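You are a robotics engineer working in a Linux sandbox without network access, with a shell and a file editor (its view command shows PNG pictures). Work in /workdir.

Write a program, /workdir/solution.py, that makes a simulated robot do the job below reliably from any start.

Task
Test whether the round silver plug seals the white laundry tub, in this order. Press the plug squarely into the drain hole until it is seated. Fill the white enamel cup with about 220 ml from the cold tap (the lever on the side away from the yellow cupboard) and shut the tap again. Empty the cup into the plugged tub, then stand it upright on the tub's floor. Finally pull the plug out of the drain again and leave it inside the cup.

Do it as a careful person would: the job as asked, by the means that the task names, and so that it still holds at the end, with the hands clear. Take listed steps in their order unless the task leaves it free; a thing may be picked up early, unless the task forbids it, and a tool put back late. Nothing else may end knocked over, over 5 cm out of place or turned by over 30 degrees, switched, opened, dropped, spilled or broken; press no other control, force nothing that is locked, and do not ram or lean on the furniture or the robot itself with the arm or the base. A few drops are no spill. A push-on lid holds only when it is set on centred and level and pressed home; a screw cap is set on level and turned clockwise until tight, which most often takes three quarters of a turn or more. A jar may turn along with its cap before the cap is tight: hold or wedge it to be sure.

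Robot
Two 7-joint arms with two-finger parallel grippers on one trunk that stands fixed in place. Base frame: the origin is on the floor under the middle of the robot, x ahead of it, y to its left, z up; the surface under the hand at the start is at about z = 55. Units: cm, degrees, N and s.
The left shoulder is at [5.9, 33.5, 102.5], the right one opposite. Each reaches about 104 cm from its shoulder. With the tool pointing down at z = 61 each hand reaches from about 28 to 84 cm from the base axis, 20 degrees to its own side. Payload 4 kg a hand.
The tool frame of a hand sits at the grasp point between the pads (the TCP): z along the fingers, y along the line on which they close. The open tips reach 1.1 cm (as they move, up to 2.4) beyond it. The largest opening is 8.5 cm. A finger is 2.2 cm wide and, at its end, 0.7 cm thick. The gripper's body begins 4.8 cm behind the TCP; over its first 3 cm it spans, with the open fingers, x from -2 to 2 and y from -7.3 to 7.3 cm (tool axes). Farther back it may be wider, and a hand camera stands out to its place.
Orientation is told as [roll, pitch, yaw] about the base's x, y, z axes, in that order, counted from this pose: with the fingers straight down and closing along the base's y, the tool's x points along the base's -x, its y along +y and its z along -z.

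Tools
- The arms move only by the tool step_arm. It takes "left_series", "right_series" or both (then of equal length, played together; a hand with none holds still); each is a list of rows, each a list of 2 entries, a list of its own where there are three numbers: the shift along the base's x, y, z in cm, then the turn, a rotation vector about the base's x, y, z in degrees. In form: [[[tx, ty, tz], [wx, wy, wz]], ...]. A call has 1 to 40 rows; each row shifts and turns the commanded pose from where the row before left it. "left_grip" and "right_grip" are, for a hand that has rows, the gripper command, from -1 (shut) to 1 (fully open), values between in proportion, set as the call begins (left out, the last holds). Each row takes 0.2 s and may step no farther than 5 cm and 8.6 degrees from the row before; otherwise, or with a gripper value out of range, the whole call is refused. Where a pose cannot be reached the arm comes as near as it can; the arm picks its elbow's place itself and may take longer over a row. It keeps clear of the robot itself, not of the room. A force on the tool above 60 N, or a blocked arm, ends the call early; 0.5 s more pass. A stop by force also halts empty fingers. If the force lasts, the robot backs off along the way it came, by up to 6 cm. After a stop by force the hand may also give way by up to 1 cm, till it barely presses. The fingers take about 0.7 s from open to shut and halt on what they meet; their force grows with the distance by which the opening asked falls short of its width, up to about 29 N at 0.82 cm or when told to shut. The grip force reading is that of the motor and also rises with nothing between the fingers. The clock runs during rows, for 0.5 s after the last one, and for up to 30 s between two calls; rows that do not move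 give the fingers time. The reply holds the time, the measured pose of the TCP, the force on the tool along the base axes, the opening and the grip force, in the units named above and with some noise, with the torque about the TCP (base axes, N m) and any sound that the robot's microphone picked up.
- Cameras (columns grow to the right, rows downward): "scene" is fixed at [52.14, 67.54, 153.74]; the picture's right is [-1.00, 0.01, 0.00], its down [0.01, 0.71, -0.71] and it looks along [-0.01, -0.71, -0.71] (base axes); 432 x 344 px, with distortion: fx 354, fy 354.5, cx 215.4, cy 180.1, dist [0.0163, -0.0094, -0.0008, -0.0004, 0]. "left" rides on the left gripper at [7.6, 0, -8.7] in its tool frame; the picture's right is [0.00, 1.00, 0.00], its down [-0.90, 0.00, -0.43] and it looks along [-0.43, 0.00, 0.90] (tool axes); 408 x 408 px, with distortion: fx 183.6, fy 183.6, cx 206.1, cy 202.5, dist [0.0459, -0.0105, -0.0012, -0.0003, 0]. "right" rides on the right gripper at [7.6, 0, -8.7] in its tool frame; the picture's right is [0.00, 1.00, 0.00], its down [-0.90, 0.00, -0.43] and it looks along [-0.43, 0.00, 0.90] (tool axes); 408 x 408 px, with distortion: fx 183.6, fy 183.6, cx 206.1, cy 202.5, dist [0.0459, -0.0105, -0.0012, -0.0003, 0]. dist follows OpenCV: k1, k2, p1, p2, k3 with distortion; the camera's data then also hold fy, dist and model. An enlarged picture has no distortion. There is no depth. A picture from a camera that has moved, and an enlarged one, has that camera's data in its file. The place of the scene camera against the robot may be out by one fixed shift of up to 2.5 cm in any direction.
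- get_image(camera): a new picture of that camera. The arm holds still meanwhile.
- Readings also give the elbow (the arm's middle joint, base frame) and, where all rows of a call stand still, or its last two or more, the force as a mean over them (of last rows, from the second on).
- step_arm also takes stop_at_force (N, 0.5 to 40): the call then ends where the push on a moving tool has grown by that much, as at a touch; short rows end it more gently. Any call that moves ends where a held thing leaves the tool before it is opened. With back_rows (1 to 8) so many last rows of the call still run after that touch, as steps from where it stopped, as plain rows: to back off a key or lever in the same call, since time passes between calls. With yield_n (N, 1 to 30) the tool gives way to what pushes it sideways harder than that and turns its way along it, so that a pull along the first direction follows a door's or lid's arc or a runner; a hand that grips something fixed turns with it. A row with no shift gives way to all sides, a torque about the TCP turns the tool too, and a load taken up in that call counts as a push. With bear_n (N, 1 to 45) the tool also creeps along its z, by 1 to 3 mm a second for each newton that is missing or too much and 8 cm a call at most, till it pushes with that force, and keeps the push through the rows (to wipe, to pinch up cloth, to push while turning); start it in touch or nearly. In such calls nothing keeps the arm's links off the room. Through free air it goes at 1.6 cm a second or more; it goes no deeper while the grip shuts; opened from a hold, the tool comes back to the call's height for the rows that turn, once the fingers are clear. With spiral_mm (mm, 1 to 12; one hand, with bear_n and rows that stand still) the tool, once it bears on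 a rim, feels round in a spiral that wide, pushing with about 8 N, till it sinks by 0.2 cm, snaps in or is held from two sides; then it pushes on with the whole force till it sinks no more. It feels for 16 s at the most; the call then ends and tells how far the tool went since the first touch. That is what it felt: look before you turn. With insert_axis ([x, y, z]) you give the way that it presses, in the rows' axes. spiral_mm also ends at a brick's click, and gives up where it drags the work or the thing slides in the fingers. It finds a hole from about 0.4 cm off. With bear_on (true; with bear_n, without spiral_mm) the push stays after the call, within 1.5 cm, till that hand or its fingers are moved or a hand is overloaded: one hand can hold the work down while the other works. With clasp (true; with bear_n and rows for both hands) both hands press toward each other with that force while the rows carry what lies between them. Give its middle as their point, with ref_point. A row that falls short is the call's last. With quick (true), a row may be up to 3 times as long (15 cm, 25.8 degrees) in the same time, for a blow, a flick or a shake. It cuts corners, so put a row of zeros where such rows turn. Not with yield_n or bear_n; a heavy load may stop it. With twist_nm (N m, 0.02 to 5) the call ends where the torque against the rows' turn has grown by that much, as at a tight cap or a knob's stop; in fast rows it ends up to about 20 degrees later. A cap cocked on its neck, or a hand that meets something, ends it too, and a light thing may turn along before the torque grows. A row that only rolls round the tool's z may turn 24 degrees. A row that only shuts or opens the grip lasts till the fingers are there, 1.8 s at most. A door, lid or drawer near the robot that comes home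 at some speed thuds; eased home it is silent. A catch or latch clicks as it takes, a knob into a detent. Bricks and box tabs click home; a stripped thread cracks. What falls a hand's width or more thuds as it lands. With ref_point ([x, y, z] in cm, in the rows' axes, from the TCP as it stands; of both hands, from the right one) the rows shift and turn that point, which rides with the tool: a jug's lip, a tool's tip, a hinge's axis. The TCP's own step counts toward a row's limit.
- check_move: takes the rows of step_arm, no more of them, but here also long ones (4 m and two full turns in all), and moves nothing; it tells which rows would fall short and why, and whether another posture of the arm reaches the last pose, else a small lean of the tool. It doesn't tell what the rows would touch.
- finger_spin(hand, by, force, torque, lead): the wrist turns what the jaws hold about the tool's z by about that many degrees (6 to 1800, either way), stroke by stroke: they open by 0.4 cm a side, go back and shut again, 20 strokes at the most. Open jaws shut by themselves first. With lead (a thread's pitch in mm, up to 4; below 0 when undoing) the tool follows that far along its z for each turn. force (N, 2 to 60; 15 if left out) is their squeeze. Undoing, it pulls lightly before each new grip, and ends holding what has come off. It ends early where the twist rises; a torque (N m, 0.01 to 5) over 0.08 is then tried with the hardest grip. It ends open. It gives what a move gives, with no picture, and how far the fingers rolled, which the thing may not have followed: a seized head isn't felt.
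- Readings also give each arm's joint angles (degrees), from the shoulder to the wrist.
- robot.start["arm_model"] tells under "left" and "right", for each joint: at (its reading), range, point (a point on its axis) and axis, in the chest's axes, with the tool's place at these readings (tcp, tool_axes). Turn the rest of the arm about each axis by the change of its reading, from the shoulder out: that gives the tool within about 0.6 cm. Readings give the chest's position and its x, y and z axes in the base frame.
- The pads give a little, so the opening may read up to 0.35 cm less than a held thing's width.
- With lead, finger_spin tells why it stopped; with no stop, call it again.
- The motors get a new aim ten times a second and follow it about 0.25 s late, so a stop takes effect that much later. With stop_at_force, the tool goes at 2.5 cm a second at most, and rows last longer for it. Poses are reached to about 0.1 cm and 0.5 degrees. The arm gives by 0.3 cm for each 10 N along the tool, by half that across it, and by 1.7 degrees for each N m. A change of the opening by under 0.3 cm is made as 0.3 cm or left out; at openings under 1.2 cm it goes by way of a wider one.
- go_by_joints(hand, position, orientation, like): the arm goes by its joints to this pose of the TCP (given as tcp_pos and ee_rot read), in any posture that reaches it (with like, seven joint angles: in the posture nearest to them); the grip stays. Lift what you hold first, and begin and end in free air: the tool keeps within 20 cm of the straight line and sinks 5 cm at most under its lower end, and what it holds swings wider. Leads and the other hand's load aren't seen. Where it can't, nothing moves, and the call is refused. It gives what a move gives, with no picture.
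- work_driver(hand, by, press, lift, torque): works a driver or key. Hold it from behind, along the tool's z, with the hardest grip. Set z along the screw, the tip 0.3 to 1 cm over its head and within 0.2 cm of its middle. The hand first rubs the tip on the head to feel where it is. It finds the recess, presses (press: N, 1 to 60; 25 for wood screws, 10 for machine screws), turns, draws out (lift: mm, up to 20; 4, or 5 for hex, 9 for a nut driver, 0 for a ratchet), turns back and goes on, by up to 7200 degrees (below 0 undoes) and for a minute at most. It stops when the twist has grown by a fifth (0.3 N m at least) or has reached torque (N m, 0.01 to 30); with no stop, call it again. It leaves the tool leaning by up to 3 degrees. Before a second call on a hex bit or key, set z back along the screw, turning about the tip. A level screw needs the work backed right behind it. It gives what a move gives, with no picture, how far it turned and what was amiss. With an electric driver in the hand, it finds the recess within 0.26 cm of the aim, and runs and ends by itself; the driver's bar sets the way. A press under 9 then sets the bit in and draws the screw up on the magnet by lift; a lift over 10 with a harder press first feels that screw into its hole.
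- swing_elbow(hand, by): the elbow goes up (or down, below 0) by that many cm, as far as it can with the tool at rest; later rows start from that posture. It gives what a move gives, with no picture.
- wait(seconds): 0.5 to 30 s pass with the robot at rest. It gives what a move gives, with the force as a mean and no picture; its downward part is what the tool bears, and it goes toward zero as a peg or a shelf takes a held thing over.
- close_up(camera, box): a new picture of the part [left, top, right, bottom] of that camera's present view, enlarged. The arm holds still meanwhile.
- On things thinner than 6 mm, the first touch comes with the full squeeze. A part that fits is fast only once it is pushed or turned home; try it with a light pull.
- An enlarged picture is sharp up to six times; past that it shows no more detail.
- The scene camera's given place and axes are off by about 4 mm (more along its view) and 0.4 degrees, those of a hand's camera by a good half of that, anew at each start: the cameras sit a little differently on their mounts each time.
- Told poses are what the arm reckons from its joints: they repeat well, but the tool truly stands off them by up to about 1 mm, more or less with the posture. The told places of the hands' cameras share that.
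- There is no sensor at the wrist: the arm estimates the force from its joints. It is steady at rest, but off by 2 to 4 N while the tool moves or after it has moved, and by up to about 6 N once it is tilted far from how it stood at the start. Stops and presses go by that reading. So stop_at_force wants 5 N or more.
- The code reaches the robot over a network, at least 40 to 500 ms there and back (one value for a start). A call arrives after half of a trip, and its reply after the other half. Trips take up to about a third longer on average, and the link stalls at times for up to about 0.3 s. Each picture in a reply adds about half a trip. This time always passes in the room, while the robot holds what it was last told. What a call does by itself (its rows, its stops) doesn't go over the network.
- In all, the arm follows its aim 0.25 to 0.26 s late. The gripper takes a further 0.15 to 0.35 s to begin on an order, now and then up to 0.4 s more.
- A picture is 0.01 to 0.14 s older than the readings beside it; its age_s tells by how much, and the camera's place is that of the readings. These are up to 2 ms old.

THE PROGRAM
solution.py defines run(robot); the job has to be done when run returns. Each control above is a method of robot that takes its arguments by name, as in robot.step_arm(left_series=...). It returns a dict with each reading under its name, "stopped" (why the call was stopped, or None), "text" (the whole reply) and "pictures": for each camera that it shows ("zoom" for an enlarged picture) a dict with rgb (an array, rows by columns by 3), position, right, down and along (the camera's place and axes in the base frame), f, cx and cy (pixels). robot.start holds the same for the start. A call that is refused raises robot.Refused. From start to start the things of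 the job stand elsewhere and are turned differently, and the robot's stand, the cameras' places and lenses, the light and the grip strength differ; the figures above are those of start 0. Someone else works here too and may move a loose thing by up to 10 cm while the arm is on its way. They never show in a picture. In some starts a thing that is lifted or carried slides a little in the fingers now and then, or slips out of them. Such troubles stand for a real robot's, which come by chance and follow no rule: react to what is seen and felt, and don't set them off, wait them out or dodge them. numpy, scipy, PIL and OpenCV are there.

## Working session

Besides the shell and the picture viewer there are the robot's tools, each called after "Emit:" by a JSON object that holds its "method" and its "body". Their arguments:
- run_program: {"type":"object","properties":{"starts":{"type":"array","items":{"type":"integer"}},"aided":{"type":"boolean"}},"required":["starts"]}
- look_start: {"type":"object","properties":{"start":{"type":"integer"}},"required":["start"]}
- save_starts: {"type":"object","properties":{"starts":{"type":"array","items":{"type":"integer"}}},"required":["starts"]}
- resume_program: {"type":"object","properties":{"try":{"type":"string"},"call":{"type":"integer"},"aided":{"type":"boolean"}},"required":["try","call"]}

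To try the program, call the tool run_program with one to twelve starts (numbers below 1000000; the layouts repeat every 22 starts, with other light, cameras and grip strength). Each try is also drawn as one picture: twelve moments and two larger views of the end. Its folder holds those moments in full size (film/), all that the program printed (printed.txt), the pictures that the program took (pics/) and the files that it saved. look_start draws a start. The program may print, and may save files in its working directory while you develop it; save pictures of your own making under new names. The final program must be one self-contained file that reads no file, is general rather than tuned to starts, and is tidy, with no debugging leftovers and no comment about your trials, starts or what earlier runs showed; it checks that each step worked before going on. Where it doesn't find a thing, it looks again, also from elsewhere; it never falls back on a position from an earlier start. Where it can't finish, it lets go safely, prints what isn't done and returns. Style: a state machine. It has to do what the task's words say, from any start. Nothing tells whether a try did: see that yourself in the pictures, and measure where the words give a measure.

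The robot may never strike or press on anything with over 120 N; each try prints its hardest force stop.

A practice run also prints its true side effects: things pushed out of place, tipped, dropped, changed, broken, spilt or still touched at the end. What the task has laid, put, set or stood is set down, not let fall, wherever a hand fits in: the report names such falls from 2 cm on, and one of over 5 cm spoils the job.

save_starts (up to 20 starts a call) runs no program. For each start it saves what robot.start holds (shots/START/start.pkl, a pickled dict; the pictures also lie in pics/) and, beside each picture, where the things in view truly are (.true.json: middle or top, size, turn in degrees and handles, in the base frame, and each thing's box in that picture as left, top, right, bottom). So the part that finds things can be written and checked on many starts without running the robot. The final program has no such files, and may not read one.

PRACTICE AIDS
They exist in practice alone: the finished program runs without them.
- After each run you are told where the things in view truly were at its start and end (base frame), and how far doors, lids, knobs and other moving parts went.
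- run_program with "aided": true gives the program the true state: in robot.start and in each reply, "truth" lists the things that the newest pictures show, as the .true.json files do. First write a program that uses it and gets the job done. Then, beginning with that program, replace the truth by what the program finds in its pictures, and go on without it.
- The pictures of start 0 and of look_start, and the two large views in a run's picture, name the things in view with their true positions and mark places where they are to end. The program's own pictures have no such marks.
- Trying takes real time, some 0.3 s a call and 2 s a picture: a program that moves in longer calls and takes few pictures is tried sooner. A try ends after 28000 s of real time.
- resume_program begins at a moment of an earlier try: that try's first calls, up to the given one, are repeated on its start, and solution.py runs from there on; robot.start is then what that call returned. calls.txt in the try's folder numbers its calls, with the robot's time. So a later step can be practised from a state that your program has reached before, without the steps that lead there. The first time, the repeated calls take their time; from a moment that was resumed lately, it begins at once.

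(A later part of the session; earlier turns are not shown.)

```bash
cd /workdir; ls; wc -l src/*.py; cat src/a_head.py
```

```text
__pycache__
aided.py
build.py
dev.py
grid.py
kin.py
lib0.py
mont.py
ortho.py
pics
runs
shots
sol.py
solution.py
src
start0
t1.py
t2.py
t3.py
t4.py
t5.py
t6.py
tab.py
tr.py
v
vk.py
vp.py
  282 src/a_head.py
  286 src/b_plan.py
  152 src/c_moves.py
   40 src/d_see.py
  269 src/e_job.py
 1029 total
"""Leak test of a laundry tub: plug the drain, pour in a measured cup of cold water, unplug.

Lengths are in cm and angles in degrees. Once the tub has been found, everything is reckoned in
its frame: the origin on the ground under the drain, x toward the tap, y toward the hot side, z up.
A pose of a hand is (x, y, z, heading, lean, roll); see `attitude`.
"""
import cv2
import numpy as np
from scipy import ndimage, optimize
from scipy.sparse.csgraph import dijkstra
from scipy.spatial.transform import Rotation

HANDS = ("left", "right")
UP = np.array([0.0, 0.0, 1.0])
CAMERA = np.array([7.6, 0.0, -8.7])        # a hand camera's place in its tool frame
CAMERA_AXES = np.array([[0.0, 1.0, 0.0], [-0.903, 0.0, -0.43], [-0.43, 0.0, 0.903]])    # right, down, along

# The tub and its tap.
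FLOOR, DECK = 55.0, 86.0
BASIN = (-24.7, 18.7, 25.2)                # front, back and half width of the floor
SHELL = (-27.55, 33.75, 28.0)              # the same outside, with the deck
TAP_X, OUTLET_X, OUTLET_Z = 27.2, 8.2, 107.5
LEVER_PIVOT = np.array([TAP_X, 0.0, 91.0])
COLD_LEVER = np.array([TAP_X, -7.2, 97.5])
FLANGE_R = 4.5

# The plug and the cup.
PLUG_R, PLUG_HEIGHT, KNOB_R, KNOB_Z = 3.4, 2.7, 1.0, 2.2
BEAD_R, WALL_R, BORE_R = 4.33, 4.12, 3.9
CUP_HEIGHT, CUP_BOTTOM = 8.0, 0.7
RIM = FLOOR + CUP_HEIGHT
FILL_SPOT = np.array([OUTLET_X + 1.2, 0.0, FLOOR])
DRAIN = np.array([0.0, 0.0, FLOOR])
WANTED_ML = 220.0


class Setback(Exception):
    """A step did not work; `state` names the state to go on from, if not the same one."""

    def __init__(self, what, state=None):
        super().__init__(what)
        self.state = state


class NoWay(Setback):
    """The arms cannot do a movement as things stand."""


# ---------------------------------------------------------------- geometry

def turn(rotvec):
    return Rotation.from_rotvec(np.radians(rotvec)).as_matrix()


def bearing(angle):
    """Level unit vectors at these angles from x."""
    a = np.radians(angle)
    return np.stack([np.cos(a), np.sin(a), np.zeros_like(a)], -1)


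def wrapped(angle):
    return (angle + 180.0) % 360.0 - 180.0


def attitude(poses):
    """Tool axes: the fingers lean from straight down toward the heading, then roll about
    themselves. At roll 0 the camera is on the low side of the hand, at 180 on top."""
    a = np.asarray(poses, float)[..., 3:].reshape(-1, 3) * [1, -1, 1] + [0, 180, 0]
    return Rotation.from_euler("ZYZ", a, degrees=True).as_matrix().reshape(np.shape(poses)[:-1] + (3, 3))


def pose(position, heading, lean, roll):
    angles = np.stack(np.broadcast_arrays(heading, lean, roll), -1).astype(float)
    return np.concatenate(np.broadcast_arrays(np.asarray(position, float), angles), -1)


def shifted(poses, by):
    out = np.array(poses, float)
    out[..., :3] += by
    return out


def backed(poses, distance):
    """The poses drawn back along their fingers."""
    return shifted(poses, -attitude(poses)[..., 2] * distance)


def between(keys, cm=3.0, degrees=12.0):
    """Poses along the straight lines through key poses (..., keys, 6), and each one's leg."""
    out, legs = [keys[..., 0, :]], [0]
    for leg in range(1, keys.shape[-2]):
        a, b = keys[..., leg - 1, :], keys[..., leg, :]
        span = np.linalg.norm((b - a)[..., :3], axis=-1).max(), np.abs((b - a)[..., 3:]).sum(-1).max()
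        count = int(max(1, np.ceil(span[0] / cm), np.ceil(span[1] / degrees)))
        out += [a + (b - a) * k / count for k in range(1, count + 1)]
        legs += [leg] * count
    return np.stack(out, -2), np.array(legs)


def ring(radius, count):
    return radius * bearing(np.arange(count) * 360.0 / count)


def balls(centres, radius):
    centres = np.asarray(centres, float)
    return np.concatenate([centres, np.broadcast_to(np.reshape(radius, (-1, 1)), centres.shape[:-1] + (1,))], -1)


def placed(shape, position, axes):
    """Balls given in a moving frame, at each of its places."""
    centres = shape[..., :3] @ np.swapaxes(axes, -1, -2) + position[..., None, :]
    return np.concatenate([centres, np.broadcast_to(shape[..., 3:], centres.shape[:-1] + (1,))], -1)


def pad_reach(width):
    """How far the finger tips stand beyond the TCP at this opening."""
    return np.sqrt(5.715 ** 2 - (width / 2 - 0.49) ** 2) - 3.3


def hand_shape(width):
    """Balls that cover a hand with this opening, in its tool frame."""
    tip, half = pad_reach(width), width / 2
    side = [(x, half + y, tip - z, r) for x in (-0.7, 0.7) for y, z, r in ((0.35, 0.4, 0.45), (0.5, 1.7, 0.6))]
    side += [(0, half + 0.8, tip - 3.1, 1.2), (0, half + 0.9, tip - 4.9, 1.7), (0, half + 2.2, tip - 5.1, 1.3),
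             (0, half / 2 + 4.1, tip / 2 - 6.3, 1.3), (0, 5.7, -7.6, 1.5), (0, 2.5, -7.0, 2.6),
             (7.7, 0.8, -9.8, 2.7), (5.3, 2.4, -15.3, 3.0)]
    middle = [(0, 0, -4.8, 2.4), (0, 0, -9.5, 4.0), (-3.6, 0, -10, 2.6)] + [(0, 0, z, 4.2) for z in (-13, -17, -21, -25)]
    return np.array(side + [(x, -y, z, r) for x, y, z, r in side] + middle, float)


def plug_shape(foot):
    return balls(foot + ring(PLUG_R - 0.5, 10) + UP, 0.5)


def cup_shape(foot, handle):
    body = [balls(foot + ring(BEAD_R - 1.5, 8) + z * UP, 1.7) for z in (2.3, 6.6)]
    return np.vstack(body + [balls([foot + 5.8 * bearing(handle) + 5.0 * UP], 2.0)])


# ---------------------------------------------------------------- the room

def box_distance(points, low, high):
    out = np.maximum(np.subtract(low, points, dtype=points.dtype), np.subtract(points, high, dtype=points.dtype))
    return np.linalg.norm(np.maximum(out, 0), axis=-1) + np.minimum(out.max(-1), 0)


def rod_distance(points, a, b, radius):
    along = np.subtract(b, a)
    part = np.clip((points - a) @ along / (along @ along), 0, 1)
    return np.linalg.norm(points - a - part[..., None] * along, axis=-1) - radius


def tap_rods():
    reach = (TAP_X - OUTLET_X) / 2
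    arch = [(TAP_X, 0, DECK)] + [(TAP_X - reach + reach * np.cos(a), 0, 112 + reach * np.sin(a))
                                 for a in np.linspace(0, np.pi, 6)] + [(OUTLET_X, 0, OUTLET_Z + 1)]
    return [(a, b, 1.5) for a, b in zip(arch, arch[1:])] + [
        ((TAP_X, 0, DECK), (TAP_X, 0, 93.5), 2.6), ((TAP_X, -6.6, 91), (TAP_X, 6.6, 91), 1.5),
        ((TAP_X, 6.4, 91), (TAP_X, 7.3, 98.4), 0.8), ((TAP_X, -6.4, 91), (TAP_X, -7.3, 98.4), 0.8)]


class Room:
    """What an arm has to keep clear of: the furniture, the robot's stand and loose `things` (balls)."""
    FAR = 8.0
    FURNITURE = [((-14, 88, 0), (40, 300, 300)), ((24, -67, 0), (40, -45, 300)), ((-30, -300, 0), (40, -73, 300))]

    def __init__(self, frame, things=(), water=False):
        self.frame = frame
        self.things = np.vstack([np.zeros((0, 4)), *things])
        self.rods = tap_rods() + [((OUTLET_X, 0, RIM), (OUTLET_X, 0, OUTLET_Z), 1.0)] * water

    def gap(self, shape, headroom=1.0):
        """The free space round each of these balls, counted up to FAR. Heights are known better
        than places, so the space over the floor and the deck may count `headroom` times."""
        p, radius = shape[..., :3].reshape(-1, 3), shape[..., 3].ravel()
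        inside = np.minimum(np.minimum(p[:, 0] - BASIN[0], BASIN[1] - p[:, 0]), BASIN[2] - np.abs(p[:, 1]))
        shell = box_distance(p, (SHELL[0], -SHELL[2], 0), (SHELL[1], SHELL[2], DECK))
        gap = np.where(inside > 0, np.hypot(inside, np.maximum(p[:, 2] - DECK, 0)), shell)
        gap = np.where((shell < p[:, 2] - DECK + 1e-6) & (inside <= 0), radius + (shell - radius) * headroom, gap)
        gap = np.minimum(np.minimum(gap, SHELL[1] - p[:, 0]), radius + (p[:, 2] - FLOOR - radius) * headroom)
        reach = radius + self.FAR
        near = np.abs(p[:, 1]) > 45 - reach
        for low, high in self.FURNITURE:
            gap[near] = np.minimum(gap[near], box_distance(p[near], low, high))
        near = (np.abs(p[:, 1]) < 8 + reach) & (p[:, 0] > OUTLET_X - 2 - reach) & (p[:, 2] < 124 + reach)
        gap[near] = np.minimum(gap[near], np.min([rod_distance(p[near], *rod) for rod in self.rods], 0))
        if len(self.things):
            centres, sizes = self.things[:, :3], self.things[:, 3]
            near = box_distance(p, centres.min(0), centres.max(0)) < sizes.max() + reach
            square = (p[near] ** 2).sum(1)[:, None] + (centres ** 2).sum(1) - 2 * p[near] @ centres.T
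            gap[near] = np.minimum(gap[near], (np.sqrt(np.maximum(square, 0)) - sizes).min(1))
        x, y, z = self.frame.to_base(p).T
        stand = np.minimum(np.hypot(np.maximum(x - 18, 0), np.maximum(z - 76, 0)), np.hypot(x, y) - 6)
        gap = np.minimum(gap, np.minimum(stand, x + 28))
        return np.minimum(gap - radius, self.FAR).reshape(shape.shape[:-1])


class Frame:
    """Where the tub stands in the robot's base frame."""

    def __init__(self, x=0.0, y=0.0, angle=0.0):
        self.origin, self.angle, self.axes = np.array([x, y, 0.0]), angle, turn(angle * UP)

    def to_base(self, points):
        return points @ self.axes.T + self.origin

    def from_base(self, points):
        return (points - self.origin) @ self.axes


# ---------------------------------------------------------------- the arms

class Arm:
    """The kinematics of one arm in the tub's frame; postures are rows of seven joint angles."""

    def __init__(self, model, chest, chest_axes, frame):
        axes = np.array(chest_axes, float) @ frame.axes
        self.zero = np.array(model["at"], float)
        self.low, self.high = np.array(model["range"], float).T
        self.points = frame.from_base(np.array(chest, float)) + np.array(model["point"] + [model["tcp"]]) @ axes
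        self.axes = np.array(model["axis"]) @ axes
        self.axes /= np.linalg.norm(self.axes, axis=1, keepdims=True)
        self.tool = Rotation.from_matrix((np.array(model["tool_axes"]) @ axes).T).as_matrix()
        self.cross = np.array([np.cross(np.eye(3), axis) for axis in self.axes])

    def forward(self, postures):
        """The TCP, the tool's axes, and the joints' points and axes."""
        angles = np.radians(np.atleast_2d(postures) - self.zero)[..., None, None]
        turned = np.broadcast_to(np.eye(3), (len(angles), 3, 3))
        points, axes = [np.broadcast_to(self.points[0], (len(angles), 3))], []
        for i, k in enumerate(self.cross):
            axes.append(turned @ self.axes[i])
            turned = turned @ (np.eye(3) + np.sin(angles[:, i]) * k + (1 - np.cos(angles[:, i])) * (k @ k))
            points.append(points[-1] + turned @ (self.points[i + 1] - self.points[i]))
        return points[7], turned @ self.tool, np.stack(points[:7], 1), np.stack(axes, 1)

    def reach(self, postures, position, axes, steps):
        """Moves the joints as little as it can toward tool poses, like the arm's own controller.
        Gives the postures and what is left of the way."""
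        for step in range(steps + 1):
            tcp, tool, points, joint_axes = self.forward(postures)
            rest = np.c_[(position - tcp) / 30, Rotation.from_matrix(axes @ np.swapaxes(tool, 1, 2)).as_rotvec()]
            if step == steps:
                return postures, 30 * np.linalg.norm(rest, axis=1)
            rates = np.concatenate([np.cross(joint_axes, tcp[:, None] - points) / 30, joint_axes], 2)
            move = (rates @ np.linalg.solve(np.swapaxes(rates, 1, 2) @ rates + 1e-3 * np.eye(6), rest[..., None]))[..., 0]
            move *= np.minimum(1, 0.5 / (np.abs(move).max(1, keepdims=True) + 1e-9))
            postures = np.clip(postures + np.degrees(move), self.low, self.high)

    def links(self, postures):
        """Balls that cover the arm from the shoulder to the wrist, with the TCP and the tool's axes."""
        tcp, tool, points, _ = self.forward(postures)
        shoulder, elbow, wrist = points[:, 1:2], points[:, 3:4], points[:, 5:6]
        part = np.linspace(0.2, 1, 5)[:, None]
        centres = np.concatenate([shoulder + (elbow - shoulder) * part[1:], elbow + (wrist - elbow) * part], 1)
        return balls(centres, [6, 6, 6.5, 7.5, 6.5, 5.5, 5, 5, 6]), tcp, tool

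    def base(self):
        return balls(self.points[1] - np.outer([0, 8, 16, 24], UP), 6.5)

    def body(self, posture, width):
        links, tcp, tool = self.links(posture)
        return np.vstack([self.base(), links[0], placed(hand_shape(width), tcp, tool)[0]])

    def slack(self, postures):
        """The least room that any joint has left."""
        return np.minimum(postures - self.low, self.high - postures).min(-1)

    def link_gap(self, links, room, hand):
        """The least free space round the links, also between the upper arm and the hand."""
        upper = np.concatenate([np.broadcast_to(self.base(), (len(links), 4, 4)), links[:, :3]], 1)
        ends = np.concatenate([links[:, -1:], hand[:, ::3]], 1)
        apart = np.linalg.norm(upper[:, None, :, :3] - ends[:, :, None, :3], axis=-1) - upper[:, None, :, 3] - ends[..., 3:]
        return np.minimum(room.gap(links).min(1), apart.min((1, 2)) - 2)

    def natural(self, wrists, rng):
        """Random postures with the elbow up that roughly face these places of the wrist."""
        postures = rng.uniform([-45, -20, -70, 40, -130, -100, -150], [45, 70, 70, 130, 130, 100, 150], (len(wrists), 7))
        toward, ahead = wrists - self.points[1], np.cross(self.axes[1], UP)
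        swing = np.degrees(np.arctan2(toward[:, 1], toward[:, 0]) - np.arctan2(ahead[1], ahead[0]))
        postures[:, 0] += wrapped(self.zero[0] + self.axes[0, 2] * swing)
        return np.clip(postures, self.low, self.high)
```

```bash
cd /workdir; cat src/b_plan.py
```

```text
# ---------------------------------------------------------------- planning

class Options:
    """Ways to do one movement: key poses (n, keys, 6) with a cost for each way. `load` (balls,
    as they stand at the key `taken`) rides in the hand from there to the key `left`."""

    def __init__(self, keys, cost, width, load=None, taken=0, left=0):
        self.keys, self.cost, self.width = np.stack(keys, 1), np.array(cost, float), width
        self.load, self.taken, self.left = load, taken, left

    def shape(self, rows, leg):
        hand = np.broadcast_to(hand_shape(self.width), (len(rows),) + hand_shape(self.width).shape)
        if self.load is None or not self.taken < leg <= self.left:
            return hand
        grasp = self.keys[rows, self.taken]
        axes = np.swapaxes(attitude(grasp), 1, 2)
        return np.concatenate([hand, placed(self.load, -(axes @ grasp[:, :3, None])[..., 0], axes)], 1)


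def crowding(gap, wanted):
    return np.maximum(1 - gap / wanted, 0) ** 2


def rehearse(arm, room, options, rows, postures):
    """Plays these options from these first postures; gives a cost for each, infinite where it fails."""
    path, legs = between(options.keys[rows])
    axes, postures = attitude(path), postures.copy()
    worst, alive = np.zeros((4, len(rows))), np.arange(len(rows))
    for step, leg in enumerate(legs):
        q, miss = arm.reach(postures[alive], path[alive, step, :3], axes[alive, step], 3)
        links, tcp, tool = arm.links(q)
        gap, slack = arm.link_gap(links, room, placed(hand_shape(options.width), tcp, tool)), arm.slack(q)
        odd = crowding(np.abs(q[:, 1]), 15) + crowding(np.abs(q[:, 5]), 20) + crowding(q[:, 3], 35)
        jump = np.abs(q - postures[alive]).max(1)
        worst[:, alive] = np.maximum(worst[:, alive], [crowding(gap, 7), crowding(slack, 30), odd, jump / 60])
        postures[alive] = q
        alive = alive[(miss < 0.3) & (gap > 1.0) & (slack > 5) & (jump < 35)]
        if not len(alive):
            break
    cost = np.full(len(rows), np.inf)
    cost[alive] = np.array([6, 3, 1.5, 1]) @ worst[:, alive]
    return cost


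def screen(arm, room, options):
    """The cost of options for the hand alone; infinite where it is out of reach, touches or
    was not tried because there are enough."""
    wrists = options.keys[..., :3] - 31 * attitude(options.keys)[..., 2]
    stretch = np.linalg.norm(wrists - arm.points[1], axis=-1)
    guess = options.cost + 2 * crowding(73 - stretch.max(1), 8)
    waiting = np.flatnonzero((stretch.max(1) < 72.5) & (stretch.min(1) > 26) & np.isfinite(guess))
    waiting = waiting[np.argsort(guess[waiting] + 3 * (waiting * 0.618 % 1))]
    cost = np.full(len(guess), np.inf)
    for first in range(0, len(waiting), 500):
        rows = waiting[first:first + 500]
        path, legs = between(options.keys[rows], 3.0, 15.0)
        alive, total, least = np.arange(len(rows)), np.zeros(len(rows)), np.full(len(rows), Room.FAR)
        for step in np.argsort(np.arange(len(legs)) * 0.618 % 1):
            at = path[alive, step]
            gap = room.gap(placed(options.shape(rows[alive], legs[step]), at[:, :3], attitude(at)), headroom=4).min(1)
            total[alive] += crowding(gap, 5) / len(legs)
            least[alive] = np.minimum(least[alive], gap)
            alive = alive[gap > 0.25]
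            if not len(alive):
                break
        cost[rows[alive]] = (guess[rows] + 4 * total + 3 * crowding(least, 2.5))[alive]
        if np.isfinite(cost).sum() > 300:
            break
    return cost


def best_ways(arm, room, options, posture, rng, count=6):
    """The cheapest options for this arm, each as (cost, row, first posture)."""
    cost = screen(arm, room, options)
    rows = np.argsort(cost + rng.uniform(0, 1.5, len(cost)))[:min(160, np.isfinite(cost).sum())]
    if not len(rows):
        return []
    rows = np.resize(rows, min(1600, 60 * len(rows)))
    first, axes = options.keys[rows, 0], attitude(options.keys[rows, 0])
    seeds = arm.natural(first[:, :3] - 31 * axes[..., 2], rng)
    seeds[:len(rows) // 8] = posture
    seeds, miss = arm.reach(seeds, first[:, :3], axes, 24)
    good = (miss < 0.1) & (arm.slack(seeds) > 8)
    rows, seeds = rows[good], seeds[good]
    if not len(rows):
        return []
    cost = cost[rows] + rehearse(arm, room, options, rows, seeds) + joint_distance(seeds, posture) / 150
    return [(cost[i], rows[i], seeds[i]) for i in np.argsort(cost)[:count] if np.isfinite(cost[i])]


def joint_distance(a, b):
    return np.linalg.norm((a - b) * [1, 1, 0.8, 0.8, 0.5, 0.5, 0.3], axis=-1)


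def route(arm, room, shape, start, goal, rng):
    """Postures that lead from start to goal in straight, free lines of the joints, or None."""
    def gaps(postures):
        links, tcp, tool = arm.links(postures)
        hand = placed(shape, tcp, tool)
        return np.minimum(arm.link_gap(links, room, hand), room.gap(hand).min(1))

    ends = np.array([start, goal])
    allowed = gaps(ends) - 0.3

    def free(postures):
        eased = allowed + 0.1 * joint_distance(postures[:, None], ends)
        return gaps(postures) > np.minimum(eased.min(1), 3.5)

    mix = rng.choice([0, 1, 0.3, 0.5, 0.7], (700, 1))
    spread = rng.uniform(5, 45, (700, 1)) * [1, 1, 1, 1, 1.5, 1.2, 1.5]
    nodes = np.clip(start + mix * (goal - start) + spread * rng.normal(size=(700, 7)), arm.low + 10, arm.high - 10)
    nodes = np.vstack([ends, nodes[gaps(nodes) > np.minimum(4.5, allowed.min() + 2)][:200]])
    length = joint_distance(nodes[:, None], nodes) + 10
    checked = np.zeros(length.shape, bool)
    for _ in range(900):
        before = dijkstra(length, indices=0, return_predecessors=True)[1]
        if before[1] < 0:
            return None
        chain = [1]
        while chain[-1]:
            chain.append(before[chain[-1]])
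        for a, b in zip(chain, chain[1:]):
            if not checked[a, b]:
                checked[a, b] = checked[b, a] = True
                if not free(np.linspace(nodes[a], nodes[b], int(length[a, b] / 2.5))).all():
                    length[a, b] = length[b, a] = 0
                    break
        else:
            return nodes[chain[::-1]]
    return None


# ---------------------------------------------------------------- the robot

def other(hand):
    return HANDS[1 - HANDS.index(hand)]


class Body:
    """The robot's controls and readings in the tub's frame, and its planned movements."""

    def __init__(self, robot):
        self.robot, self.readings = robot, dict(robot.start)
        self.rng = np.random.default_rng(0)
        self.rest = {}
        self.set_frame(Frame())

    def set_frame(self, frame):
        start = self.robot.start
        self.frame = frame
        self.arms = {hand: Arm(start["arm_model"][hand], start["chest position"], start["chest axes"], frame)
                     for hand in HANDS}

    def call(self, control, **arguments):
        try:
            reply = getattr(self.robot, control)(**arguments)
        except self.robot.Refused as refusal:
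            raise Setback(f"{control} was refused: {refusal}") from None
        self.readings.update(reply)
        return reply

    def tcp(self, hand):
        return self.frame.from_base(np.array(self.readings[hand + "_tcp_pos"]))

    def axes(self, hand):
        turned = Rotation.from_euler("xyz", self.readings[hand + "_ee_rot"], degrees=True).as_matrix()
        return self.frame.axes.T @ turned @ np.diag([-1.0, 1.0, -1.0])

    def posture(self, hand):
        return np.array(self.readings[hand + "_joint angles"], float)

    def width(self, hand):
        return self.readings[hand + "_width"]

    def force(self, hand):
        return np.array(self.readings[hand + "_wrist_force"]) @ self.frame.axes

    def clock(self):
        return self.readings["clock"]

    def picture(self, hand, points):
        """A picture from a hand's camera, enlarged so that these points just fit in."""
        lens = self.robot.start["pictures"][hand]
        size = len(lens["rgb"])
        seen = (points - self.tcp(hand) - self.axes(hand) @ CAMERA) @ self.axes(hand) @ CAMERA_AXES.T
        pixels = np.clip(lens["f"] * seen[:, :2] / np.maximum(seen[:, 2:], 1) + [lens["cx"], lens["cy"]], 0, size)
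        half = np.clip(np.ptp(pixels, axis=0).max() / 2 + 3, size / 12, size / 2)
        middle = np.clip((pixels.min(0) + pixels.max(0)) / 2, half, size - half)
        box = [int(edge) for edge in (*(middle - half), *(middle + half))]
        return Picture(self.call("close_up", camera=hand, box=box)["pictures"]["zoom"], self.frame)

    def wait(self, seconds):
        self.call("wait", seconds=float(np.clip(seconds, 0.5, 30)))

    def grip(self, hand, width):
        """Drives the fingers to this opening; 0 squeezes with all force."""
        self.call("step_arm", **{hand + "_series": [[[0, 0, 0], [0, 0, 0]]] * 3, hand + "_grip": width / 4.25 - 1})

    def step(self, hand, shifts, turns, **options):
        """Runs rows given in the tub's frame; tells why they were stopped, if they were."""
        rows = np.stack([shifts, turns], 1) @ self.frame.axes.T
        for first in range(0, len(rows), 40):
            stopped = self.call("step_arm", **{hand + "_series": rows[first:first + 40].tolist()}, **options)["stopped"]
            if stopped:
                return stopped
        return None

    def nudge(self, hand, shift, cm=1.0, **options):
        count = int(np.linalg.norm(shift) / cm) + 1
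        return self.step(hand, np.tile(np.divide(shift, count), (count, 1)), np.zeros((count, 3)), **options)

    def bear(self, hand, way, newtons, **options):
        """Pushes that way with this force for a moment; gives the force that was reached."""
        still = np.zeros((12, 3))
        self.step(hand, still, still, bear_n=newtons, insert_axis=(self.frame.axes @ way).tolist(), **options)
        return -self.force(hand) @ way

    def follow(self, hand, keys, cm=2.0, degrees=5.0):
        """Goes from where the hand is through these key poses, and checks that it has arrived."""
        path = between(np.atleast_2d(keys), cm, degrees)[0]
        points = np.vstack([self.tcp(hand), path[:, :3]])
        axes = np.concatenate([[self.axes(hand)], attitude(path)])
        shifts = np.diff(points, axis=0)
        turns = np.degrees(Rotation.from_matrix(axes[1:] @ np.swapaxes(axes[:-1], 1, 2)).as_rotvec())
        parts = np.ceil(np.maximum(np.linalg.norm(shifts, axis=1) / cm, np.linalg.norm(turns, axis=1) / degrees) - 0.01)
        parts = np.maximum(parts, 1).astype(int)
        stopped = self.step(hand, np.repeat(shifts / parts[:, None], parts, 0), np.repeat(turns / parts[:, None], parts, 0))
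        if stopped or np.linalg.norm(self.tcp(hand) - points[-1]) > 1.5:
            raise Setback(f"the {hand} hand did not get through: {stopped or 'it fell short'}")

    def travel(self, hand, goal, things):
        """Takes an arm to a posture by its joints, round everything; tells whether there is a way."""
        arm, beside = self.arms[hand], other(hand)
        room = Room(self.frame, [*things, self.arms[beside].body(self.posture(beside), self.width(beside))])
        stops = route(arm, room, hand_shape(self.width(hand)), self.posture(hand), goal, self.rng)
        if stops is None:
            return False
        for a, b in zip(stops, stops[1:]):
            count = int(np.ceil(joint_distance(a, b) / 35))
            for posture in np.linspace(a, b, count + 1)[1:]:
                tcp, tool = (value[0] for value in arm.forward(posture)[:2])
                angles = Rotation.from_matrix(self.frame.axes @ tool @ np.diag([-1.0, 1.0, -1.0])).as_euler("xyz", degrees=True)
                reply = self.call("go_by_joints", hand=hand, position=self.frame.to_base(tcp).tolist(),
                                  orientation=angles.tolist(), like=posture.tolist())
                if reply["stopped"] or joint_distance(self.posture(hand), posture) > 20:
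                    raise Setback(f"the {hand} arm did not get through: {reply['stopped'] or 'it took another posture'}")
        return True

    def rest_posture(self, hand):
        """A posture drawn back toward the shoulder, out of the other arm's way."""
        if hand not in self.rest:
            wanted = np.array([22.0, 38.0 if hand == "left" else -38.0, 112.0])
            offset = self.rng.normal(0, 5, (300, 3))
            keys = [pose(self.frame.from_base(wanted + offset), self.rng.uniform(-180, 180, 300), 0, 0)]
            options = Options(keys, np.linalg.norm(offset, axis=1) / 5, 3.0)
            ways = best_ways(self.arms[hand], Room(self.frame), options, self.posture(hand), self.rng)
            self.rest[hand] = ways[0][2] if ways else self.posture(hand)
        return self.rest[hand]

    def park(self, hand, things):
        goal = self.rest_posture(hand)
        if joint_distance(self.posture(hand), goal) > 15 and not self.travel(hand, goal, things):
            raise Setback(f"there is no free way to draw the {hand} arm back")

    def engage(self, options, things, aims=(), busy=None, water=False):
        """Picks the best hand and option, parks the other arm and travels to the first key pose.
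        `things` stay in the way throughout, `aims` until then. With `busy`, a hand and the balls
        of the room that its arm needs, that arm stays where it is."""
        ways, rooms = [], {}
        if options.load is not None:
            options.load[:, 3] -= np.maximum(0.5 - Room(self.frame, things).gap(options.load, headroom=4), 0)
        for hand in [other(busy[0])] if busy else HANDS:
            beside = busy[1] if busy else self.arms[other(hand)].body(self.rest_posture(other(hand)), 4.0)
            rooms[hand] = Room(self.frame, [*things, beside], water)
            ways += [(*way, hand) for way in best_ways(self.arms[hand], rooms[hand], options, self.posture(hand), self.rng)]
        for _, row, posture, hand in sorted(ways, key=lambda way: way[0]):
            if not busy:
                self.park(other(hand), [*things, *aims])
            if abs(self.width(hand) - options.width) > 0.3:
                self.grip(hand, options.width)
            if self.travel(hand, posture, [*things, *aims]) and np.isfinite(
                    rehearse(self.arms[hand], rooms[hand], options, [row], self.posture(hand)[None])[0]):
                return hand, options.keys[row].copy()
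        raise NoWay("no free way was found")
```

```bash
cd /workdir; cat src/c_moves.py src/d_see.py
```

```text
# ---------------------------------------------------------------- the movements of the job

WAYS = 12000            # options drawn for each movement
PLUG_OPENING, CUP_OPENING, LEVER_OPENING = 3.8, 3.0, 4.0
LEVER_ANGLE = 7.2       # opens the tap to a thin, straight stream


def level(vectors):
    return vectors * [1, 1, 0]


def scatter(rng, low, high):
    return rng.uniform(low, high, (WAYS,) + np.shape(low))


def at_height(poses, z):
    out = np.array(poses, float)
    out[..., 2] = z
    return out


def path_length(keys):
    return sum(np.linalg.norm((b - a)[:, :3], axis=1) for a, b in zip(keys, keys[1:]))


def view_options(rng, target, room, distance, slant, spread):
    """Poses from which a hand's camera sees `spread` cm round the target, clear of its own fingers."""
    distance, slant = scatter(rng, *distance), scatter(rng, *slant)
    line = attitude(pose(target, scatter(rng, -180, 180), slant, scatter(rng, -180, 180)))
    axes, camera = line @ turn([0, 7, 0]), target - line[..., 2] * distance[:, None]
    heading, lean, roll = Rotation.from_matrix(axes).as_euler("ZYZ", degrees=True).T
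    part = np.linspace(0.1, 0.75, 12)[:, None]
    sight = balls(camera[:, None] + (target - camera)[:, None] * part, spread * part)
    blocked = room.gap(sight, headroom=100).min(1) < 0.5
    return Options([pose(camera - axes @ CAMERA, heading, 180 - lean, roll)], np.where(blocked, np.inf, 0), 1.5)


def knob_grasps(rng, foot, leans, depth):
    heading, lean, roll = scatter(rng, -180, 180), scatter(rng, *leans), rng.choice([0, 180], WAYS)
    return backed(pose(foot + KNOB_Z * UP, heading, lean, roll), depth)


def view_slant(poses):
    """How far from straight down a hand's camera looks at what lies ahead of the fingers."""
    return np.abs(poses[:, 4] + 22 * np.cos(np.radians(poses[:, 5])))


def plug_options(rng, foot, goal, leans=(0, 52)):
    """Keys: look, grasp, lifted, drawn out, two on the way, over the goal, set down, look."""
    grasp = knob_grasps(rng, foot, leans, 1.6)
    lifted = shifted(grasp, 0.9 * UP)
    down = shifted(grasp, goal - foot)
    down[:, 3] += rng.normal(0, 50, WAYS).clip(-110, 110)
    over = shifted(down, 6 * UP)
    if foot[2] > goal[2] + 10:
        out = shifted(lifted, 1.5 * UP - bearing(grasp[:, 3]) * scatter(rng, 2, 7)[:, None])
        high, low = (0.7 * grasp + 0.3 * down), (0.2 * grasp + 0.8 * down)
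        high[:, :3] = np.c_[scatter(rng, [0, -17], [12, 17]), out[:, 2]]
        low[:, :3] = high[:, :3] * [0.5, 0.8, 0] + scatter(rng, FLOOR + 12, FLOOR + 20)[:, None] * UP
    else:
        out = shifted(lifted, rng.choice([2, 9], WAYS)[:, None] * UP)
        high, low = out, at_height(over, out[:, 2])
    keys = [backed(grasp, 11), grasp, lifted, out, high, low, over, down, backed(down, 11)]
    cost = (grasp[:, 4] / 35) ** 2 + (view_slant(grasp) / 60) ** 2 + path_length(keys) / 40
    return Options(keys, cost + np.abs(down[:, 3] - grasp[:, 3]) / 120, PLUG_OPENING, plug_shape(foot), 1, 7)


def press_options(rng, foot):
    """Keys: over the knob, and on it with the shut finger tips."""
    lean = scatter(rng, 0, 10) * (scatter(rng, 0, 1) < 0.5)
    on = backed(pose(foot + PLUG_HEIGHT * UP, scatter(rng, -180, 180), lean, rng.choice([0, 180], WAYS)), pad_reach(0))
    return Options([shifted(on, 10 * UP), on], lean / 3, 0.0)


def stow_options(rng, foot, cup_foot):
    """Keys: look, grasp, lifted, over the cup."""
    grasp = knob_grasps(rng, foot, (0, 4), 1.9)
    lifted = shifted(grasp, (CUP_HEIGHT + 1.5) * UP)
    over = shifted(lifted, level(cup_foot - foot))
    over[:, 3] += rng.normal(0, 20, WAYS)
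    cost = grasp[:, 4] / 4 + np.abs(over[:, 3] - grasp[:, 3]) / 120
    return Options([backed(grasp, 11), grasp, lifted, over], cost, PLUG_OPENING, plug_shape(foot), 1, 3)


def wall_grasps(rng, foot, handle, leans):
    """Grasps astride the cup's wall, the side of the cup that each takes, and what each costs.
    The part of the pads that is under the rim is centred where the wall runs along them."""
    side, lean = scatter(rng, -180, 180), scatter(rng, *leans)
    heading = side + rng.choice([-90, 90], WAYS)
    slope = np.radians(lean)
    depth = 3.1 - 1.5 * np.sin(slope)
    ahead = 0.5 * depth * np.tan(slope)
    tips = foot + (WALL_R - 0.2 - 0.4 * np.sin(slope))[:, None] * bearing(side) + ahead[:, None] * bearing(heading)
    grasp = backed(pose(tips + (CUP_HEIGHT - depth)[:, None] * UP, heading, lean, rng.choice([0, 180], WAYS)), pad_reach(1))
    apart = np.abs(wrapped(side - handle))
    return grasp, side, np.where(apart < 55 + lean / 3, np.inf, crowding(apart, 130) * 4 + (view_slant(grasp) / 60) ** 2)


def moved_round(grasp, foot, goal, angle):
    """The grasp on a thing that has been taken from `foot` to `goal` and turned by `angle`."""
    out = grasp.copy()
    out[:, :3] = goal + Rotation.from_rotvec(np.radians(angle)[:, None] * UP).apply(grasp[:, :3] - foot)
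    out[:, 3] += angle
    return out


def above(grasp):
    return shifted(backed(grasp, 4), 6 * UP)


def carry_options(rng, foot, handle, goal):
    """Keys: look, over the wall, grasp, lifted, on the way, over the goal, set down, clear, look."""
    grasp, side, cost = wall_grasps(rng, foot, handle, (0, 30))
    angle = rng.normal(0, 60, WAYS).clip(-150, 150)
    down = moved_round(grasp, foot, goal - 0.3 * bearing(side + angle), angle)
    lift = scatter(rng, 2, 4.5)[:, None] * UP
    way = shifted((grasp + down) / 2, lift + level(rng.normal(0, 5, (WAYS, 3))))
    keys = [above(grasp), shifted(grasp, 4.5 * UP), grasp, shifted(grasp, lift), way,
            shifted(down, lift), down, shifted(down, 4.5 * UP), above(down)]
    cost += (grasp[:, 4] / 25) ** 2 + path_length(keys) / 30 + np.abs(angle) / 150
    cost += 6 * crowding(np.abs(wrapped(handle + angle - 180)), 120)
    return Options(keys, cost, CUP_OPENING, cup_shape(foot, handle), 2, 6)


def pour_options(rng, foot, handle):
    """Keys: look, over the wall, grasp, lifted, ready, tipped, ready, over its place, set down, clear, look.
    The cup is taken with leaning fingers, so that half a roll of the hand tips it past level."""
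    grasp, side, cost = wall_grasps(rng, foot, handle, (36, 44))
    angle = rng.normal(0, 35, WAYS)
    spot = scatter(rng, [-14, -16, FLOOR + 2], [12, 16, FLOOR + 25])
    ready = moved_round(grasp, foot, spot, angle)
    tipped = ready.copy()
    tipped[:, 4] = 115 - grasp[:, 4]
    tipped[:, 5] += 180 * np.sign(np.sin(np.radians(side - grasp[:, 3])))
    stand = DRAIN + scatter(rng, 11.5, 16)[:, None] * bearing(scatter(rng, 70, 290))
    turned = angle + rng.normal(0, 25, WAYS)
    down = moved_round(grasp, foot, stand, turned)
    lift = 4.5 * UP
    keys = [above(grasp), shifted(grasp, lift), grasp, shifted(grasp, lift), ready, tipped, ready,
            shifted(down, lift), down, shifted(down, lift), above(down)]
    toward_drain = np.degrees(np.arctan2(-stand[:, 1], -stand[:, 0]))
    cost += (spot[:, 2] - FLOOR) / 8 + path_length(keys) / 60 + 3 * crowding(np.abs(wrapped(handle + turned - toward_drain)), 70)
    return Options(keys, cost, CUP_OPENING, cup_shape(foot, handle), 2, 8)


def lever_options(rng):
    """Keys: look, and grasp on the cold lever from the front."""
    heading, lean = scatter(rng, -12, 32), scatter(rng, 55, 92)
    grasp = backed(pose(COLD_LEVER, heading, lean, rng.choice([0, 180], WAYS)), scatter(rng, 0.6, 1.2)[:, None])
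    return Options([backed(grasp, 8), grasp], (heading / 25) ** 2 + ((lean - 80) / 30) ** 2, LEVER_OPENING)


# ---------------------------------------------------------------- seeing

class Picture:
    """A picture with its camera placed in a frame."""

    def __init__(self, data, frame):
        self.data, self.rgb = data, data["rgb"].astype(np.float32)
        self.position = frame.from_base(np.array(data["position"], float))
        self.axes = np.array([data["right"], data["down"], data["along"]], float) @ frame.axes

    def pixels(self, points):
        seen = (points - self.position) @ self.axes.T
        depth = np.maximum(seen[..., 2], 1e-3)
        x, y = np.clip(seen[..., 0] / depth, -1.8, 1.8), np.clip(seen[..., 1] / depth, -1.8, 1.8)
        k1, k2, p1, p2, k3 = self.data.get("dist", (0, 0, 0, 0, 0))
        square = x * x + y * y
        scale = 1 + square * (k1 + square * (k2 + square * k3))
        x, y = (x * scale + 2 * p1 * x * y + p2 * (square + 2 * x * x),
                y * scale + p1 * (square + 2 * y * y) + 2 * p2 * x * y)
        return np.stack([self.data["f"] * x + self.data["cx"], self.data.get("fy", self.data["f"]) * y + self.data["cy"]], -1)

    def sample(self, image, points, outside=0.0):
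        """Values of a one-channel image of this picture where these points show."""
        pixels = self.pixels(points)
        return ndimage.map_coordinates(image, [pixels[..., 1], pixels[..., 0]], order=1, cval=outside)


def water_volume(picture, foot):
    """The ml in the upright cup, from the height of the water's blue-green edge on the far inner wall."""
    far = np.degrees(np.arctan2(*(foot - picture.position)[1::-1]))
    heights = np.arange(-0.3, CUP_HEIGHT - CUP_BOTTOM - 0.5, 0.05)
    wall = foot + BORE_R * bearing(far + np.arange(-50, 51, 2.0)) + (CUP_BOTTOM + heights)[:, None, None] * UP
    red, green, blue = np.moveaxis(picture.rgb + 3, -1, 0)
    tint = np.median(picture.sample(np.log((green + blue) / (2 * red)), wall), 1)
    step = np.convolve(tint, np.r_[-np.ones(6), 0, np.ones(6)] / 6, "valid")
    if step.max() < 0.03:
        return 0.0
    return max(0.0, np.pi * BORE_R ** 2 * heights[6 + step.argmax()])
```

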